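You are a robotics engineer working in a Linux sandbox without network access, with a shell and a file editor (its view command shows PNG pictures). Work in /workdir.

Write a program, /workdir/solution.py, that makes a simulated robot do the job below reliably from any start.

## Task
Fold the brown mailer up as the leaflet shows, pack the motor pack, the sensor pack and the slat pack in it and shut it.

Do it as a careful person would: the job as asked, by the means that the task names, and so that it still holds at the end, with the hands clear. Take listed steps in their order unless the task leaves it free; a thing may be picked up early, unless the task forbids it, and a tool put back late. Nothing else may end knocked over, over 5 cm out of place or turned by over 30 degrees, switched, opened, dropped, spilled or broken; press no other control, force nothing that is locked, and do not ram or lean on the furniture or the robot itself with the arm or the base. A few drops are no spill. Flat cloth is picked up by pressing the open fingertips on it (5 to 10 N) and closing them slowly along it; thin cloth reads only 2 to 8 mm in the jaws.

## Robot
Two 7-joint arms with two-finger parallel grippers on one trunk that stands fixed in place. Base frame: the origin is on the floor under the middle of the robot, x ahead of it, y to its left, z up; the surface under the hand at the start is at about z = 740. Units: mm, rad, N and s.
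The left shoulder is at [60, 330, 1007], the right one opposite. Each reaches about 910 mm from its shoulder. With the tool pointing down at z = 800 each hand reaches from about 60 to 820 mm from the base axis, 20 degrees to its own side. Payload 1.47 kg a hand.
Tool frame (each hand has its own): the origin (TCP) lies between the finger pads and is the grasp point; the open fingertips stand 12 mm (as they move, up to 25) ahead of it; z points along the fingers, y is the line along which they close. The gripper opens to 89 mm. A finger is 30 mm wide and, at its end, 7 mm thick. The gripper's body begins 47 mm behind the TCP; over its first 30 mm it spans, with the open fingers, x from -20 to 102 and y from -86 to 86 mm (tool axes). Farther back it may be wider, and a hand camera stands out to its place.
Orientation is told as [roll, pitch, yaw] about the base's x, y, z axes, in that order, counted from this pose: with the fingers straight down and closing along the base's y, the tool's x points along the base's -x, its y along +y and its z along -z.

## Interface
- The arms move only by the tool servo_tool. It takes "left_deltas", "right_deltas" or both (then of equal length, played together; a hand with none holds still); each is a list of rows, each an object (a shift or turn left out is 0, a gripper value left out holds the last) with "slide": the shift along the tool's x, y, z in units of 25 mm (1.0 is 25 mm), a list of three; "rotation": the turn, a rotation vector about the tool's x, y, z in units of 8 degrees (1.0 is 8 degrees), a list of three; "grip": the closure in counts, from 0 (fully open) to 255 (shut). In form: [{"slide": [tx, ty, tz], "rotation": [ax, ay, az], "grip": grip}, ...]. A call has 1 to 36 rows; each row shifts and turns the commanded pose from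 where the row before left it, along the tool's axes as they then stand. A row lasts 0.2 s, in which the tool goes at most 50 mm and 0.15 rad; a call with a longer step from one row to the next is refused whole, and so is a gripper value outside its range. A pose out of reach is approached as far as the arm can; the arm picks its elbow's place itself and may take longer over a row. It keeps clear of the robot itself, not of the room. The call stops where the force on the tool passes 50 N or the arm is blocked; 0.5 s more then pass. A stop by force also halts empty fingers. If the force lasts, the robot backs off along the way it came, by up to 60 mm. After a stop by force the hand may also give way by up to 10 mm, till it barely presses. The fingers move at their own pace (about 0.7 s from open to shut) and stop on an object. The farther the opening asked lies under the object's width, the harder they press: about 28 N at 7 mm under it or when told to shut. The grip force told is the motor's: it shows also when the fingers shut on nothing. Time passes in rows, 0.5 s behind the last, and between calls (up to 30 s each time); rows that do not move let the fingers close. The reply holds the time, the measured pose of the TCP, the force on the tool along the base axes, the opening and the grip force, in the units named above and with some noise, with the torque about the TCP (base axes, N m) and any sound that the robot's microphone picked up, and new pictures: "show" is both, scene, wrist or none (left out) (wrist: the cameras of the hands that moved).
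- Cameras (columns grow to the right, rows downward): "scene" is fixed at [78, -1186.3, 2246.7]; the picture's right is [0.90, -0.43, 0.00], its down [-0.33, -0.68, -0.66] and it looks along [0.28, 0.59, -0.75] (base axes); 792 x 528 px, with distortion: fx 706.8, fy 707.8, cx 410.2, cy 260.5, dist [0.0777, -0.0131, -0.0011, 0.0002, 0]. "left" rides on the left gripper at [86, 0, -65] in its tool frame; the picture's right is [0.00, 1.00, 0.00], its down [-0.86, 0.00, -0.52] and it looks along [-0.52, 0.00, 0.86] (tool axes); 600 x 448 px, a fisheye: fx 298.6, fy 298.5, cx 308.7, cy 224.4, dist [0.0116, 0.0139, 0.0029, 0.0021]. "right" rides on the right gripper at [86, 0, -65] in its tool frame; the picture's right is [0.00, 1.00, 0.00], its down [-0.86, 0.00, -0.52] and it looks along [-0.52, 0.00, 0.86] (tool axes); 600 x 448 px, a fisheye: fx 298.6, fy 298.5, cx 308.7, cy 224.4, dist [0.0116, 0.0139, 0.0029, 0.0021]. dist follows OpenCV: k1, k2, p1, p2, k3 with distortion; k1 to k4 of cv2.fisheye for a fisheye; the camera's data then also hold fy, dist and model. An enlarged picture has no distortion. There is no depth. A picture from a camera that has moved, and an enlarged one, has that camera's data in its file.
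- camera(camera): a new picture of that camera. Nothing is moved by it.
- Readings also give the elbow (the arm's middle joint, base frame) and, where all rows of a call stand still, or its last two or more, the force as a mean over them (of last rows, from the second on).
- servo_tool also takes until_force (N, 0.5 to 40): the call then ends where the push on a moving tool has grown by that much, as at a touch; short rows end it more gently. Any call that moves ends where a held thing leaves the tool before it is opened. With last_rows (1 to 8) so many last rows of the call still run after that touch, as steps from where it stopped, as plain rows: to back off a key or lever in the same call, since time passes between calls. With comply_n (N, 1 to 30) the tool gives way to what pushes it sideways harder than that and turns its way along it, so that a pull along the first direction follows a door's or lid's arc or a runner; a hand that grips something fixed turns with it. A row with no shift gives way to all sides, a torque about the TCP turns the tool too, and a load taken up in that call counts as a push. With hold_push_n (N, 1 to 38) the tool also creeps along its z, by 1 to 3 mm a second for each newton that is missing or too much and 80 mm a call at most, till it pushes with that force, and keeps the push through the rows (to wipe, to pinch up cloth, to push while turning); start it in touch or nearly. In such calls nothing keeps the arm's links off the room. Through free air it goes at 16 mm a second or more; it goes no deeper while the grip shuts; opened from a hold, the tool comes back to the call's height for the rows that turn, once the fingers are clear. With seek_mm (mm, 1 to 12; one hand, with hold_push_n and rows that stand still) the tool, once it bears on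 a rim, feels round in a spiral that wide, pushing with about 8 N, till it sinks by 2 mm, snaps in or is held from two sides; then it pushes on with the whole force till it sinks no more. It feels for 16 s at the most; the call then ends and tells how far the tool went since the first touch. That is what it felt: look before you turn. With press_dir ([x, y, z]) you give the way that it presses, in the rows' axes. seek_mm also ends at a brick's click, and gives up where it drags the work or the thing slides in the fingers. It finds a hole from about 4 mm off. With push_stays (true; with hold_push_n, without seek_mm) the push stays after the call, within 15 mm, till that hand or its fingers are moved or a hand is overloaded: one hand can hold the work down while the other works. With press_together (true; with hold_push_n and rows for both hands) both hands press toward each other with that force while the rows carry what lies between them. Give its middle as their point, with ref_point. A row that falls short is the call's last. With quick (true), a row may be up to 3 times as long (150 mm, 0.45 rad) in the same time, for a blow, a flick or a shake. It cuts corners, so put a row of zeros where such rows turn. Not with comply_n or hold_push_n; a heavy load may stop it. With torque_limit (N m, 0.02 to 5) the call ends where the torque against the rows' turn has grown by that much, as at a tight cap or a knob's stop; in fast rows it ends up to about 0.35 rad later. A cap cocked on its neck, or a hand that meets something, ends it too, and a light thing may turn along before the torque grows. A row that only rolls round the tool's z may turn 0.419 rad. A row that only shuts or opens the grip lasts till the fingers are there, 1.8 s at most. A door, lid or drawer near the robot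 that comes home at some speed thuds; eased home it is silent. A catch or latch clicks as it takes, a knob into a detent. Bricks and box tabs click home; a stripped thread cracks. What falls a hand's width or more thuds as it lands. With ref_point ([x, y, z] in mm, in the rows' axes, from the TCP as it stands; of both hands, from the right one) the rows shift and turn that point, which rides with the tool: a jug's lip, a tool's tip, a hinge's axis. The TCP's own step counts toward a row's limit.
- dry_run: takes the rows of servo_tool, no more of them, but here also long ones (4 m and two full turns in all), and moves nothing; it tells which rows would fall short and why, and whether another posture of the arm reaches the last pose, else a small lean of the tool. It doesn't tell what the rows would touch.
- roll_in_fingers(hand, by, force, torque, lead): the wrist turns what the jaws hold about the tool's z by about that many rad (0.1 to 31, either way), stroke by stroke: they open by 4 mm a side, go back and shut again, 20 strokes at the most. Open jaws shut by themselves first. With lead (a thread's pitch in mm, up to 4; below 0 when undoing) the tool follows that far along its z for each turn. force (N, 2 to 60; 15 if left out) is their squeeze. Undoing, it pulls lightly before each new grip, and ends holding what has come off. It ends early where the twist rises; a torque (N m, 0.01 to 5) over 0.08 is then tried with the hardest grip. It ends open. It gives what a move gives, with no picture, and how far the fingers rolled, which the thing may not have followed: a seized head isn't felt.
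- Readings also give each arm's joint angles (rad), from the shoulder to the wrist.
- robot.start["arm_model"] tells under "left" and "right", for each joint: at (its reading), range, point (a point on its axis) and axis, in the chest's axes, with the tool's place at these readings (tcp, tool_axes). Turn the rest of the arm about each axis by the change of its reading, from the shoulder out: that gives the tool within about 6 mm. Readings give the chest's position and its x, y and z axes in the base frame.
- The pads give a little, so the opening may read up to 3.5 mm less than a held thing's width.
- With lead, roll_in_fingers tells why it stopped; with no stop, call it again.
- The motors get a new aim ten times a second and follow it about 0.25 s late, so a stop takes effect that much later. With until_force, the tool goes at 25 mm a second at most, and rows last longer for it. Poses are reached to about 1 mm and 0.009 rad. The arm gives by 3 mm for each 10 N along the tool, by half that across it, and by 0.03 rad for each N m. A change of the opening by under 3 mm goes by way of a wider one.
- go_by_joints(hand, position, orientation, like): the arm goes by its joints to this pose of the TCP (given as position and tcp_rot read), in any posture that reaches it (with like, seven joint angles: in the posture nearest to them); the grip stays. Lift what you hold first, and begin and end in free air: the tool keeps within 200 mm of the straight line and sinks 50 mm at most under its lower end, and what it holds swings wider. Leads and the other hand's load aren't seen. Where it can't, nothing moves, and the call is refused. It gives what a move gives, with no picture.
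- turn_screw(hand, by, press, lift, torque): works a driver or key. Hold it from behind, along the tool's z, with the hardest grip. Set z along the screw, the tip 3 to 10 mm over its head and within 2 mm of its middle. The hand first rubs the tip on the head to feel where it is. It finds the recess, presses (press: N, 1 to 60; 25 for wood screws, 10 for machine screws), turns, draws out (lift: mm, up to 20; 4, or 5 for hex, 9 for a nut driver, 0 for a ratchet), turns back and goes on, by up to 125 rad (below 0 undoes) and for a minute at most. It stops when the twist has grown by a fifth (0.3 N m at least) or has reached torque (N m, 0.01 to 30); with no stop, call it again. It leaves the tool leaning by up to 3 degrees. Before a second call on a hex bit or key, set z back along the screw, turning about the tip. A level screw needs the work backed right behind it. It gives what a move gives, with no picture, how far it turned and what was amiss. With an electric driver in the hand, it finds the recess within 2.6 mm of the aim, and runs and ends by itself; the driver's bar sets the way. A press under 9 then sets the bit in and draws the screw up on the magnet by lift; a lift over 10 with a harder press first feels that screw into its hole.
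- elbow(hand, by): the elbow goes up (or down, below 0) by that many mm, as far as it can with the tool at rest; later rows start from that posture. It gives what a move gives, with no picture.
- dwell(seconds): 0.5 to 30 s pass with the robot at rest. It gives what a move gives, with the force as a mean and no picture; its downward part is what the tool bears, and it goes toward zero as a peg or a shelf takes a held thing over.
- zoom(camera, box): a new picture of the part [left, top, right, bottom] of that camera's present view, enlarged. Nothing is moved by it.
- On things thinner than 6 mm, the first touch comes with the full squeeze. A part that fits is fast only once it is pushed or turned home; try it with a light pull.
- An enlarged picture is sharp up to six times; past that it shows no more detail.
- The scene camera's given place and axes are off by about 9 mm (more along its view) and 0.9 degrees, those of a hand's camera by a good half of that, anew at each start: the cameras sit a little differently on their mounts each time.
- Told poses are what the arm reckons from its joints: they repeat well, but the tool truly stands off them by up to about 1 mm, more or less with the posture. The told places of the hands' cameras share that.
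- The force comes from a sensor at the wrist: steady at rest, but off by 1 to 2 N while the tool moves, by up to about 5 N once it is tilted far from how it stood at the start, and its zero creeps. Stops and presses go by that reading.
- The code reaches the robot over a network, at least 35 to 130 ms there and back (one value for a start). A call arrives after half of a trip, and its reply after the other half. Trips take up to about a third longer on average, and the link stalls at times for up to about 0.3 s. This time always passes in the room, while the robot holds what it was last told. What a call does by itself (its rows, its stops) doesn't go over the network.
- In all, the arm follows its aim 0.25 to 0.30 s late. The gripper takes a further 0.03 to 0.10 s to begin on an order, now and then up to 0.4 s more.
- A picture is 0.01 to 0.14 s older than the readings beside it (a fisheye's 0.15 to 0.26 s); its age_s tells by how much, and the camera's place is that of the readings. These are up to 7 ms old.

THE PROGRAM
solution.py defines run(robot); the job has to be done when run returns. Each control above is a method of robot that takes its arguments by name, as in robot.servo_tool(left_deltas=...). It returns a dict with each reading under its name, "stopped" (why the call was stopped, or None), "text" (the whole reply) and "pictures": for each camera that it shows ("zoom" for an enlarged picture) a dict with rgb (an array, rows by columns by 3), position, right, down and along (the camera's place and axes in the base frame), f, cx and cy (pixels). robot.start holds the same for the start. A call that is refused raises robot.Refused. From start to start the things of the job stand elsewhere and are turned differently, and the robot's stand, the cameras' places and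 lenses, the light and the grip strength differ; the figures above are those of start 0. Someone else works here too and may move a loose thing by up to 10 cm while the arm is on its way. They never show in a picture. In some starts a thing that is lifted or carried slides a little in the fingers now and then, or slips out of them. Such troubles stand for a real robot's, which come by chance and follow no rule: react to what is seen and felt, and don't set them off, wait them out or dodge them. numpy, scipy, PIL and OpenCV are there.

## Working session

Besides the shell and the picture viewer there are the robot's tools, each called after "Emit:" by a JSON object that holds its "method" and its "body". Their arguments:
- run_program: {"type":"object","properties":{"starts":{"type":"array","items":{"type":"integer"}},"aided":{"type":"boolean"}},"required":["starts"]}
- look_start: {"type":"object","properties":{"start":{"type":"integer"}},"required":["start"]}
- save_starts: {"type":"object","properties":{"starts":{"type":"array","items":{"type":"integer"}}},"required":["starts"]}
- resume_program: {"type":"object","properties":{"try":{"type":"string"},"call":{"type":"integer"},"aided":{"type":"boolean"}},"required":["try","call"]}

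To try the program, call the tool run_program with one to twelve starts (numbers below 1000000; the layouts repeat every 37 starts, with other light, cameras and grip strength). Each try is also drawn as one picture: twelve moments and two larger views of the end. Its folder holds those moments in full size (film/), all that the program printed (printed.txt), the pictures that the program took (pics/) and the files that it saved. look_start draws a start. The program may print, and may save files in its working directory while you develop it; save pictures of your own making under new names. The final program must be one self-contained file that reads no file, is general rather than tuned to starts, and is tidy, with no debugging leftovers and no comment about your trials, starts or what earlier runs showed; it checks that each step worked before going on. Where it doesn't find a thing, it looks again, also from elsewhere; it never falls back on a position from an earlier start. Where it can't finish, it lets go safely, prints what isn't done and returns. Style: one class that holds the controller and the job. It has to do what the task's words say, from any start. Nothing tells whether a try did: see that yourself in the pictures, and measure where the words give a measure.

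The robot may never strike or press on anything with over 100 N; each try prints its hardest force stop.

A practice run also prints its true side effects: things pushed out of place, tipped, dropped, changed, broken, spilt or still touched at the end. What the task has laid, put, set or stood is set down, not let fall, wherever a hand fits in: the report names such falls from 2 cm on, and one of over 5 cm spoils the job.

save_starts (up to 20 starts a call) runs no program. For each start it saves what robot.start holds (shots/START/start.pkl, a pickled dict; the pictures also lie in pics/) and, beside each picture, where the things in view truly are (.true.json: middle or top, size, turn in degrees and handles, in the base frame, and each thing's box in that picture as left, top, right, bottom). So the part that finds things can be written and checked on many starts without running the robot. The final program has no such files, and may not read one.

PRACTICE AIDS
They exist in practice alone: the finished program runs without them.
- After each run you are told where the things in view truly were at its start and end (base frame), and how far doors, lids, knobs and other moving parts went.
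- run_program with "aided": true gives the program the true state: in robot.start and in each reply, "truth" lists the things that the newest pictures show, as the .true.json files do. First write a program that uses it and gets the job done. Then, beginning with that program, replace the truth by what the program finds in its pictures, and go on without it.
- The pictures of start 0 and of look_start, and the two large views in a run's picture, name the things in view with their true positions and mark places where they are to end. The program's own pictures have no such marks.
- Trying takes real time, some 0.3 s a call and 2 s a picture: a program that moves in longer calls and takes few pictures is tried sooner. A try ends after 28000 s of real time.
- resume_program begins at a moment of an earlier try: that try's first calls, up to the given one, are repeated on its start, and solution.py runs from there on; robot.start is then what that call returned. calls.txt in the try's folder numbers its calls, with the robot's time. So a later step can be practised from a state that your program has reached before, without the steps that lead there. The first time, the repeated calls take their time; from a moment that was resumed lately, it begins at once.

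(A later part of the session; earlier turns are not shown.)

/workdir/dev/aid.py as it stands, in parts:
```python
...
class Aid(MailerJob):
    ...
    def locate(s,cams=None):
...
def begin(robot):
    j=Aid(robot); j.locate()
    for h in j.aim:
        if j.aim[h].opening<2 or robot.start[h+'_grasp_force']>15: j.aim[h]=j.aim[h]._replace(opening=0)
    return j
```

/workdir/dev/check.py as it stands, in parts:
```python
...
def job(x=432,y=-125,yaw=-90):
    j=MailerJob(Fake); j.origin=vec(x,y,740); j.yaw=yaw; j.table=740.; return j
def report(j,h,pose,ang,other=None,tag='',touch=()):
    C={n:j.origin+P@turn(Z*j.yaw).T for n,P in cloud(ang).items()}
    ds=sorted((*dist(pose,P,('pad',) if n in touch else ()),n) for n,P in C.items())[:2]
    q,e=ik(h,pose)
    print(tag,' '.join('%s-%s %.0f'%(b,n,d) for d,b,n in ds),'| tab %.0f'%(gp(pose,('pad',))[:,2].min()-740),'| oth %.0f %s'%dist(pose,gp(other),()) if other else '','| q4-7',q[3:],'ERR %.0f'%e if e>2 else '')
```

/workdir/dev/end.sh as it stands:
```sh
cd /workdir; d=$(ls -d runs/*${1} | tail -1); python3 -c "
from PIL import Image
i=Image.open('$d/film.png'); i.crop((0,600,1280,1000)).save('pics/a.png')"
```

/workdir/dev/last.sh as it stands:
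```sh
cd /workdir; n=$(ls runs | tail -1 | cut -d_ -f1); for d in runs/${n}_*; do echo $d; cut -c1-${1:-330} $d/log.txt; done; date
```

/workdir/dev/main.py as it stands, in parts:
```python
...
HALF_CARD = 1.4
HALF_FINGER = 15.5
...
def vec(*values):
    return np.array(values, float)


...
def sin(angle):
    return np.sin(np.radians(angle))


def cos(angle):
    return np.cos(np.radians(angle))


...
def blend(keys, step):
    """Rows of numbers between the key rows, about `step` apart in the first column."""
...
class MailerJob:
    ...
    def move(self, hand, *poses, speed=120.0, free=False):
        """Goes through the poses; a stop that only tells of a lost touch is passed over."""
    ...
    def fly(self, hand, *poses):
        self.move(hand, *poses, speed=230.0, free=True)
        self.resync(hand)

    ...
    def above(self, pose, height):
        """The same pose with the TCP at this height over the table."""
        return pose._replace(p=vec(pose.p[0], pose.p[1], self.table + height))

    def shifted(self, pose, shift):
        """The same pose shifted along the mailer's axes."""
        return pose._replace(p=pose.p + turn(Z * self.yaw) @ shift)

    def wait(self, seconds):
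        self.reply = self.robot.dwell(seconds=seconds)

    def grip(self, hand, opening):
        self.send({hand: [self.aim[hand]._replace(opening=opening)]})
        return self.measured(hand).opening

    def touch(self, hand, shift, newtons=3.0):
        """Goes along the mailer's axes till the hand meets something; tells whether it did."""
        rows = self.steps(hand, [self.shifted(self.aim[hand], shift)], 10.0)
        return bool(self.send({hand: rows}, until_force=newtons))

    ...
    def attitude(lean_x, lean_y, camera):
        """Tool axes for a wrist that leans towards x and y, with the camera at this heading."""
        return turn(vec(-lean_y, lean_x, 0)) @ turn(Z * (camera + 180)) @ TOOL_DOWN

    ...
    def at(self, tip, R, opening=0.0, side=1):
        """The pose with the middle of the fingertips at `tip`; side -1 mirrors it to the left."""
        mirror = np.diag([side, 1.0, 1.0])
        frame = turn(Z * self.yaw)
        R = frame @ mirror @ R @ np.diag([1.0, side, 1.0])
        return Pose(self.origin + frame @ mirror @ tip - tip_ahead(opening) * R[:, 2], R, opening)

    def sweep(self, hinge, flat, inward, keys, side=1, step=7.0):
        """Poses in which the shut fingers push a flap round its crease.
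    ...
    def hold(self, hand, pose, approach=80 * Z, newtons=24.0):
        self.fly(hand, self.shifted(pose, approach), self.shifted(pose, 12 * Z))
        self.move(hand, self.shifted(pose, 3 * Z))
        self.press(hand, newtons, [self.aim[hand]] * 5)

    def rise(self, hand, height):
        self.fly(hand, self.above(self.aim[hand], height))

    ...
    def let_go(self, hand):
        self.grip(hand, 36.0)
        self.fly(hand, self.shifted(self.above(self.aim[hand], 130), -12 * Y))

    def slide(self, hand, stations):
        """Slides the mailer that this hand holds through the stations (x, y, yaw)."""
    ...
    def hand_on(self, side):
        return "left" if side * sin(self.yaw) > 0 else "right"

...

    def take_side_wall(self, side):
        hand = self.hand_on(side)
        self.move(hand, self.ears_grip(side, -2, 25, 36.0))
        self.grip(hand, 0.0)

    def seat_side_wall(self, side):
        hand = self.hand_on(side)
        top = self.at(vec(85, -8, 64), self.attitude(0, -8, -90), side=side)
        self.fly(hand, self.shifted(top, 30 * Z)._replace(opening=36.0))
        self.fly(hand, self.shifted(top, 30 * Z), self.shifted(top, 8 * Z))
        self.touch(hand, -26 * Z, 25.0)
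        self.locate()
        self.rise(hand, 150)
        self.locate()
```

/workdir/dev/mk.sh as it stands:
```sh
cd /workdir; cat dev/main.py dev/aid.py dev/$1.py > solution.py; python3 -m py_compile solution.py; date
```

Emit:
{"method": "resume_program", "body": {"try": "036_start28", "call": 175, "aided": true}}

```text
start 28: the program ran to its end; ended at 415 s after 28 calls; force stops 0; side effects: none; picture: runs/037_start28/film.png
truly, at the start (base frame, mm): brown mailer middle [608.0, -97.0, 741.0], turned 76.0 degrees; motor pack middle [452.0, 167.0, 753.0], turned -77.0 degrees; brown mailer inside top [604.0, -96.0, 743.0], turned 76.0 degrees; sensor pack middle [462.0, 261.0, 750.0], turned -6.0 degrees; slat pack middle [434.0, 355.0, 750.0], turned -115.0 degrees; brown mailer lid middle [445.0, -57.0, 741.0], turned to -0.0 degrees (shut 90.0, open 0.0); brown mailer back wall middle [526.0, -77.0, 741.0], turned to -0.0 degrees (shut 90.0, open 0.0); brown mailer left lid wing middle [421.0, -153.0, 741.0], turned to 0.0 degrees (shut 90.0, open 0.0); brown mailer tuck flap middle [368.0, -38.0, 741.0], turned to -0.0 degrees (shut 90.0, open 0.0); brown mailer left back ear middle [501.0, -183.0, 741.0], turned to 0.0 degrees (shut 90.0, open 0.0); brown mailer right lid wing middle [469.0, 40.0, 741.0], turned to 0.0 degrees (shut 90.0, open 0.0); brown mailer right back ear middle [553.0, 28.0, 741.0], turned to 0.0 degrees (shut 90.0, open 0.0); brown mailer left outer wall middle [579.0, -213.0, 741.0], turned to -0.0 degrees (shut 90.0, open 0.0); brown mailer left wall top middle [571.0, -245.0, 741.0], turned to 0.0 degrees (shut 90.0, open 0.0); brown mailer right outer wall middle [636.0, 19.0, 741.0], turned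 to -0.0 degrees (shut 90.0, open 0.0); brown mailer left inner wall middle [563.0, -278.0, 741.0], turned to 0.0 degrees (shut 90.0, open 0.0)
truly, at the end (base frame, mm): brown mailer middle [483.0, -139.0, 741.0], turned 90.0 degrees; motor pack middle [454.0, 181.0, 753.0], turned -86.0 degrees; brown mailer inside top [479.0, -139.0, 743.0], turned 90.0 degrees; sensor pack middle [462.0, 261.0, 750.0], turned -6.0 degrees; slat pack middle [434.0, 355.0, 750.0], turned -115.0 degrees; brown mailer left lid wing middle [429.0, -239.0, 855.0], turned to 0.2 degrees (shut 90.0, open 0.0); brown mailer right lid wing middle [429.0, -40.0, 855.0], turned to 1.3 degrees (shut 90.0, open 0.0); brown mailer left wall top middle [483.0, -224.0, 802.0], turned to 91.7 degrees (shut 90.0, open 0.0); brown mailer right wall top middle [483.0, -54.0, 802.0], turned to 92.9 degrees (shut 90.0, open 0.0); brown mailer left outer wall middle [483.0, -228.0, 772.0], turned to 89.5 degrees (shut 90.0, open 0.0); brown mailer right outer wall middle [483.0, -51.0, 772.0], turned to 89.6 degrees (shut 90.0, open 0.0); brown mailer left inner wall middle [483.0, -221.0, 772.0], turned to 87.6 degrees (shut 90.0, open 0.0); brown mailer tuck flap middle [430.0, -139.0, 934.0], turned to 0.9 degrees (shut 90.0, open 0.0); brown mailer right inner wall middle [483.0, -58.0, 772.0], turned to 86.5 degrees (shut 90.0, open 0.0); brown mailer lid middle [429.0, -139.0, 855.0], turned to 1.0 degrees (shut 90.0, open 0.0); pink t-shirt middle [513.0, -513.0, 760.0], its own corners (two of the hem, then the upper outer ends) [[606.0, -585.0, 796.0], [611.0, -530.0, 749.0], [599.0, -431.0, 781.0], [440.0, -635.0, 780.0]], the middle of its top edge [395.0, -398.0, 773.0], 32% lying open
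truly, parts that move: brown mailer lid turns from 90 (shut) to 0 (open) degrees: -0 at the start, -0 to 1.1 on the way, 1 at the end; brown mailer back wall turns from 90 (shut) to 0 (open) degrees: -0 at the start, -0 to 89.7 on the way, 89.6 at the end; brown mailer left lid wing turns from 90 (shut) to 0 (open) degrees: 0 at the start, 0 to 0.2 on the way, 0.2 at the end; brown mailer tuck flap turns from 90 (shut) to 0 (open) degrees: -0 at the start, -0 to 1 on the way, 0.9 at the end; brown mailer left back ear turns from 90 (shut) to 0 (open) degrees: 0 at the start, 0 to 89.5 on the way, 89.5 at the end; brown mailer right lid wing turns from 90 (shut) to 0 (open) degrees: 0 at the start, 0 to 1.3 on the way, 1.3 at the end; brown mailer right back ear turns from 90 (shut) to 0 (open) degrees: 0 at the start, 0 to 90.1 on the way, 89.5 at the end; brown mailer left outer wall turns from 90 (shut) to 0 (open) degrees: -0 at the start, -0 to 90.3 on the way, 89.5 at the end
```

```bash
cd /workdir && sh dev/last.sh 230; tail -1 runs/037*/calls.txt
```

```text
runs/037_start28
begin 386.1 [479.0, -139.0, 743.0] 91.0 0 bw=90 fw=91 lfe=90 liw=98 low=90 lwt=82 rbe=89 rfe=89 row=89 rwt=58
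pinch 395.7 [479.0, -139.0, 742.0] 91.0 1 riw=60 row=90 rwt=98
pinch 398.6 [479.0, -139.0, 742.0] 91.0 1 lbe=90 riw=110 rwt=70
pinch 399.9 [479.0, -139.0, 743.0] 91.0 1 riw=100 rwt=80
  seat_side_wall l 402.1 e [0 0 0] F [0 0 0] q [-0.1  1.1  0.8] elb1223 ['heard: click, click']
seat_side_wall 405.2 [480.0, -139.0, 742.0] 90.0 1 riw=86 rwt=93
seat_side_wall 406.2 [480.0, -139.0, 742.0] 90.0 1 
seat_side_wall 412.3 [483.0, -139.0, 741.0] 90.0 0 liw=88 lwt=92
seat_side_wall 413.6 [483.0, -139.0, 741.0] 90.0 0 
run 415.2 [483.0, -139.0, 741.0] 90.0 0 
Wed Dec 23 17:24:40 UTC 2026
203 415.2 s camera
```

```bash
cd /workdir
python3 - <<'E'
s=open('dev/main.py').read()
a=s.index('    def take_side_wall'); b=s.index('    def seat_side_wall')
s=s[:a]+'''    def side_grip(self, side, opening=0.0):
        return self.at(vec(85, -12, 34), self.attitude(0, -25, -90), opening, side)

    def take_side_wall(self, side):
        hand, start = self.hand_on(side), self.side_grip(side, 36.0)
        self.fly(hand, self.shifted(start, vec(0, -45, 96)), start)
        self.move(hand, self.side_grip(side, 16.0))
        self.grip(hand, 0.0)

'''+s[b:]
s=s.replace("self.shifted(self.above(self.aim[hand], 130), -12 * Y)","self.shifted(self.above(self.aim[hand], 130), -20 * Y)")
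s+='''
    def stand_by(self, side):
        self.fly(self.hand_on(side), self.at(vec(200, -60, 170), self.attitude(10, 0, -60), side=side))

    def wing_path(self, side):
        keys = [(-30, 36, 25, 15, 0), (30, 36, 25, 8, 0), (90, 36, 25, -12, -15), (130, 36, 22, -22, -50),
                (172, 38, 14, -28, -80)]
        return self.sweep(vec(77.2, 54, 98), X, -Y, keys, side, step=10.0)

    def fold_wing(self, side):
        hand, path = self.hand_on(side), self.wing_path(side)
        self.take_side_wall(-side)
        self.fly(hand, self.shifted(path[0], vec(70 * side, 0, 30)), path[0])
        self.move(hand, *path[:8])
        self.locate()
        self.move(hand, *path[8:])
        self.wait(6)
        self.locate()
        self.move(hand, *path[:11:-1], self.shifted(path[12], vec(50 * side, -10, 30)))
        self.locate()
        self.stand_by(side)
        self.let_go(self.hand_on(-side))
        self.stand_by(-side)

    @staticmethod
    def flap_point(lid, flap, radius):
        """A point on the outside of the tuck flap at these fold angles of lid and flap."""
        both = lid + flap
        return (vec(0, 54, 62.6) + 104.2 * vec(0, -sin(lid), cos(lid))
                + radius * vec(0, -sin(both), cos(both)) + HALF_CARD * vec(0, cos(both), sin(both)))

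    def crease_flap(self):
        R = self.attitude(0, 0, -90)
        path = [self.at(self.flap_point(lid, flap, 55.6), R) for flap, lid in blend([(0, -1), (20, 0), (90, 5)], 8.0)]
        self.fly("left", self.shifted(path[0], vec(120, 0, 30)), self.shifted(path[0], 30 * Z), self.shifted(path[0], 5 * Z))
        self.move("left", path[0], self.shifted(path[0], -3 * Z), *[self.shifted(p, -3 * Z) for p in path[1:4]], speed=30.0)
        self.locate()
        self.move("left", *[self.shifted(p, -3 * Z) for p in path[4:]], speed=60.0)
        self.locate()
        self.rise("left", 260)
        self.locate()

    def crease_lid(self):
        R = self.attitude(0, 0, -90)
        path = [self.at(self.flap_point(lid, 90 - lid, 3) - 5 * Z, R) for lid in range(0, 56, 5)]
        self.fly("left", self.above(path[0], 260), self.shifted(path[0], 25 * Z))
        self.move("left", path[0], speed=30.0)
        self.locate()
        self.move("left", *path[1:5], speed=30.0)
        self.locate()
        self.move("left", *path[5:], speed=40.0)
        self.locate()
        self.rise("left", 230)
        self.locate()

    def tuck_path(self):
        R = self.attitude(0, -12, -90)
        keys = [(85, 30), (102, 31), (125, 35), (152, 40), (178, 66)]
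        return [self.at(self.flap_point(lid, both - lid, 40) + HALF_FINGER * R[:, 0], R) for both, lid in blend(keys, 5.0)]

    def backstop_pose(self):
        return self.at(vec(0, 71, 45), self.attitude(0, 25, -90), 70.0)

    def tuck_in(self):
        stop, path = self.backstop_pose(), self.tuck_path()
        self.fly("left", self.shifted(path[0], 50 * Z))
        self.fly("right", self.shifted(stop, vec(-200, 30, 90)), self.shifted(stop, vec(0, 30, 50)), self.shifted(stop, 10 * Y), stop)
        self.move("left", *path[:9], speed=50.0)
        self.locate()
        self.move("left", *path[9:16], speed=50.0)
        self.locate()
        self.move("left", *path[16:], speed=50.0)
        self.locate()
        self.move("left", self.shifted(path[-1], -20 * Y), self.shifted(path[-1], vec(0, -25, 100)), speed=60.0)
        self.locate()

    def press_lid(self):
        R = self.attitude(0, 0, -90)
        self.fly("left", self.at(vec(0, -30, 165), R), self.at(vec(0, -30, 120), R))
        self.move("left", self.at(vec(0, -31, 105), R), self.at(vec(0, -39, 80), R), self.at(vec(0, -40, 72), R), speed=40.0)
        self.locate()
        self.touch("left", -12 * Z, 8.0)
        self.wait(25)
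        self.locate()
        self.rise("left", 200)
        self.locate()
'''
open('dev/main.py','w').write(s)
E
cat > dev/c1.py <<'E'
from check import *
j=job(480,-140,90)
A=dict(fw=90,bw=90,rfe=90,rbe=90,lfe=90,lbe=90,row=90,low=90,rwt=90,lwt=90,riw=90,liw=90)
side=-1; h='right'; o=j.side_grip(1)
report(j,'left',j.side_grip(1,36.),dict(A,rlw=97),None,'hold',('row','rwt','riw'))
P=j.wing_path(side); ang=[k[0] for k in blend([(-30,),(30,),(90,),(130,),(172,)],10)]
for p,a in list(zip(P,ang))[0::3]: report(j,h,p,dict(A,llw=max(a,0),rlw=97),o,'w%d'%a,('llw',))
A.update(llw=97,rlw=97); P=j.tuck_path(); o=j.backstop_pose()
report(j,'right',o,dict(A,l=30,tf=50),P[0],'stop')
for p,l,f in ((P[0],30,55),(P[15],40,112),(P[-1],66,112)): report(j,'left',p,dict(A,l=l,tf=f),o,'t',('tf',))
E
(cd dev && python3 c1.py)
cat > dev/t1.py <<'E'
def run(robot):
    j=begin(robot); j.loud=1.5
    j.fold_wing(1); j.fold_wing(-1); j.cams=("right",); j.crease_flap(); j.crease_lid(); j.cams=("left",); j.tuck_in(); j.press_lid(); j.wait(10); j.locate()
E
sh dev/mk.sh t1
```

```text
hold pad-fw 11 box-rlw 13 | tab 66  | q4-7 [1.2 0.2 1.4 0.5] 
w-30 link-llw 15 pad-l 29 | tab 123 | oth 158 pad | q4-7 [2.9 0.9 0.5 0.9] 
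w0 knuckle-llw -1 pad-l 23 | tab 125 | oth 156 pad | q4-7 [2.8 0.8 0.6 0.9] 
w30 knuckle-llw 2 pad-l 23 | tab 127 | oth 148 pad | q4-7 [2.6 0.7 0.7 1. ] 
w60 knuckle-llw 8 pad-l 24 | tab 129 | oth 135 pad | q4-7 [2.4 0.6 0.9 1. ] 
w90 knuckle-llw 18 pad-l 27 | tab 123 | oth 116 pad | q4-7 [2.2 0.5 1.1 1. ] 
w120 knuckle-llw 21 pad-l 26 | tab 118 | oth 83 link | q4-7 [2.1 0.4 1.2 0.7] 
w146 pad-l 18 knuckle-llw 23 | tab 115 | oth 53 link | q4-7 [2.  0.4 1.3 0.4] 
w172 pad-l 6 box-tf 17 | tab 115 | oth 39 link | q4-7 [2.  0.3 1.3 0.2] 
stop pad-bw 3 pad-l 7 | tab 77 | oth 42 cam | q4-7 [ 2.7 -1.3  0.2  1.7] 
t knuckle-tf 39 pad-l 40 | tab 193 | oth 42 pad | q4-7 [0.5 0.1 1.8 0.7] ERR 73
t pad-l 27 knuckle-tf 30 | tab 143 | oth 36 box | q4-7 [0.7 0.1 1.5 0.7] 
t pad-fw 1 pad-l 11 | tab 100 | oth 28 box | q4-7 [0.7 0.1 1.5 0.7] 
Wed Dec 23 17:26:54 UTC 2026
```

```bash
cd /workdir && sed -i 's/keys = \[(-30, 36, 25, 15, 0), (30, 36, 25, 8, 0)/keys = [(-30, 36, 25, 20, 0), (30, 36, 25, 14, 0)/' dev/main.py && cat > dev/t1.py <<'E'
def run(robot):
    j=begin(robot); j.loud=1.5
    j.take_side_wall(-1); j.fly("left", j.at(vec(320,-20,170),j.attitude(10,0,-60))); j.slide("right",[(432,-30,j.yaw)]); j.let_go("right"); j.locate()
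    j.fold_wing(1); j.fold_wing(-1); j.cams=("right",); j.crease_flap(); j.crease_lid(); j.cams=("left",); j.tuck_in(); j.press_lid(); j.wait(10); j.locate()
E
sed -i 's/j.loud=1.5/j.loud=2.5/' dev/t1.py; sh dev/mk.sh t1
```

```text
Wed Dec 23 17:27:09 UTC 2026
```

Emit:
{"method": "resume_program", "body": {"try": "037_start28", "call": 203, "aided": true}}

```text
start 28: the program ran to its end; ended at 567 s after 75 calls; force stops 0; side effects: mailer flap is still touched; picture: runs/038_start28/film.png
truly, at the start (base frame, mm): brown mailer middle [608.0, -97.0, 741.0], turned 76.0 degrees; motor pack middle [452.0, 167.0, 753.0], turned -77.0 degrees; brown mailer inside top [604.0, -96.0, 743.0], turned 76.0 degrees; sensor pack middle [462.0, 261.0, 750.0], turned -6.0 degrees; slat pack middle [434.0, 355.0, 750.0], turned -115.0 degrees; brown mailer lid middle [445.0, -57.0, 741.0], turned to -0.0 degrees (shut 90.0, open 0.0); brown mailer back wall middle [526.0, -77.0, 741.0], turned to -0.0 degrees (shut 90.0, open 0.0); brown mailer left lid wing middle [421.0, -153.0, 741.0], turned to 0.0 degrees (shut 90.0, open 0.0); brown mailer tuck flap middle [368.0, -38.0, 741.0], turned to -0.0 degrees (shut 90.0, open 0.0); brown mailer left back ear middle [501.0, -183.0, 741.0], turned to 0.0 degrees (shut 90.0, open 0.0); brown mailer right lid wing middle [469.0, 40.0, 741.0], turned to 0.0 degrees (shut 90.0, open 0.0); brown mailer right back ear middle [553.0, 28.0, 741.0], turned to 0.0 degrees (shut 90.0, open 0.0); brown mailer left outer wall middle [579.0, -213.0, 741.0], turned to -0.0 degrees (shut 90.0, open 0.0); brown mailer left wall top middle [571.0, -245.0, 741.0], turned to 0.0 degrees (shut 90.0, open 0.0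); brown mailer right outer wall middle [636.0, 19.0, 741.0], turned to -0.0 degrees (shut 90.0, open 0.0); brown mailer left inner wall middle [563.0, -278.0, 741.0], turned to 0.0 degrees (shut 90.0, open 0.0)
truly, at the end (base frame, mm): brown mailer middle [421.0, -27.0, 760.0], turned 89.0 degrees; motor pack middle [454.0, 181.0, 753.0], turned -86.0 degrees; brown mailer inside top [417.0, -27.0, 760.0], turned 89.0 degrees; sensor pack middle [462.0, 261.0, 750.0], turned -6.0 degrees; slat pack middle [434.0, 355.0, 750.0], turned -115.0 degrees; brown mailer tuck flap middle [400.0, -26.0, 913.0], turned to 28.0 degrees (shut 90.0, open 0.0); brown mailer back wall middle [357.0, -25.0, 769.0], turned to 84.2 degrees (shut 90.0, open 0.0); brown mailer lid middle [362.0, -25.0, 846.0], turned to 45.8 degrees (shut 90.0, open 0.0); brown mailer left lid wing middle [381.0, -99.0, 838.0], turned to 99.7 degrees (shut 90.0, open 0.0); brown mailer left back ear middle [377.0, -111.0, 778.0], turned to 89.4 degrees (shut 90.0, open 0.0); brown mailer right lid wing middle [385.0, 48.0, 838.0], turned to 98.0 degrees (shut 90.0, open 0.0); brown mailer left wall top middle [398.0, -111.0, 817.0], turned to 90.1 degrees (shut 90.0, open 0.0); brown mailer right wall top middle [402.0, 59.0, 817.0], turned to 91.9 degrees (shut 90.0, open 0.0); brown mailer left inner wall middle [408.0, -108.0, 789.0], turned to 89.2 degrees (shut 90.0, open 0.0); brown mailer right inner wall middle [413.0, 55.0, 789.0], turned to 87.4 degrees (shut 90.0, open 0.0); brown mailer left outer wall middle [408.0, -115.0, 789.0], turned to 89.5 degrees (shut 90.0, open 0.0)
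truly, parts that move: brown mailer lid turns from 90 (shut) to 0 (open) degrees: -0 at the start, -3.5 to 87.9 on the way, 45.8 at the end; brown mailer back wall turns from 90 (shut) to 0 (open) degrees: -0 at the start, -0 to 91.3 on the way, 84.2 at the end; brown mailer left lid wing turns from 90 (shut) to 0 (open) degrees: 0 at the start, 0 to 169 on the way, 99.7 at the end; brown mailer tuck flap turns from 90 (shut) to 0 (open) degrees: -0 at the start, -0 to 91 on the way, 28 at the end; brown mailer left back ear turns from 90 (shut) to 0 (open) degrees: 0 at the start, 0 to 89.4 on the way, 89.4 at the end; brown mailer right lid wing turns from 90 (shut) to 0 (open) degrees: 0 at the start, 0 to 166.3 on the way, 98 at the end; brown mailer right back ear turns from 90 (shut) to 0 (open) degrees: 0 at the start, 0 to 90 on the way, 89.5 at the end; brown mailer left outer wall turns from 90 (shut) to 0 (open) degrees: -0 at the start, -0 to 90.3 on the way, 89.5 at the end
```

```bash
cd /workdir && sh dev/last.sh 230; tail -1 runs/038*/calls.txt; sh dev/end.sh
```

```text
runs/038_start28
begin 415.2 [483.0, -139.0, 741.0] 90.0 0 lfe=90 liw=88 low=90 lwt=92 rbe=90 rfe=90 riw=86 row=90 rwt=93
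run 424.9 [433.0, -31.0, 741.0] 90.0 0 bw=90 fw=91
  fold_wing l 435.2 e [0 0 0] F [-1  3 -1] q [0.9 0.4 1.3] elb1304 
fold_wing 435.2 [436.0, -32.0, 742.0] 88.0 0 bw=91 liw=90 l=7 rlw=16
fold_wing 446.1 [432.0, -32.0, 742.0] 90.0 0 l=-3 rlw=166
fold_wing 450.1 [433.0, -32.0, 741.0] 90.0 0 l=-1 rlw=98
  fold_wing r 466.8 e [0 1 1] F [-2  2  1] q [0.6 0.4 1.4] elb1300 
fold_wing 466.8 [436.0, -31.0, 742.0] 91.0 0 llw=16 lwt=90
fold_wing 477.7 [433.0, -32.0, 743.0] 90.0 1 llw=169 l=-4
fold_wing 481.7 [434.0, -32.0, 742.0] 90.0 0 llw=100 l=-1
  crease_flap l 493.8 e [-1 -1  3] F [0 0 5] q [-0.   1.2  0.9] elb1295 
crease_flap 493.8 [434.0, -32.0, 741.0] 90.0 0 l=7
crease_flap 496.4 [379.0, -32.0, 742.0] 92.0 1 l=51
crease_flap 497.6 [379.0, -32.0, 741.0] 92.0 0 l=37
crease_lid 501.7 [379.0, -32.0, 741.0] 92.0 0 
crease_lid 503.9 [379.0, -32.0, 741.0] 92.0 0 
crease_lid 507.4 [386.0, -32.0, 742.0] 92.0 1 l=59
crease_lid 508.5 [400.0, -28.0, 741.0] 88.0 0 l=38
tuck_in 516.7 [395.0, -28.0, 742.0] 88.0 0 l=63 tf=2
tuck_in 518.8 [396.0, -28.0, 742.0] 88.0 0 l=71
  tuck_in l 520.6 e [ 0 -1  2] F [-1 -1  4] q [-0.   1.1  0.7] elb1232 
tuck_in 520.6 [396.0, -28.0, 747.0] 88.0 6 l=88 tf=4
tuck_in 523.5 [396.0, -29.0, 741.0] 88.0 0 l=47 tf=1
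  press_lid l 524.8 e [-1 -5  9] F [-1 -7 11] q [-0.1  0.9  0.8] elb1279 
  press_lid l 527.4 e [0 1 3] F [ 3 -1 20] q [-0.1  0.8  0.8] elb1266 
press_lid 527.4 [408.0, -28.0, 754.0] 88.0 13 bw=88 l=32 tf=91
press_lid 554.5 [410.0, -29.0, 753.0] 88.0 13 bw=84 l=36 tf=89
press_lid 555.9 [421.0, -27.0, 760.0] 89.0 20 l=46 tf=27
run 566.6 [421.0, -27.0, 760.0] 89.0 20 
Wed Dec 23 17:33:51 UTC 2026
278 566.6 s camera
```

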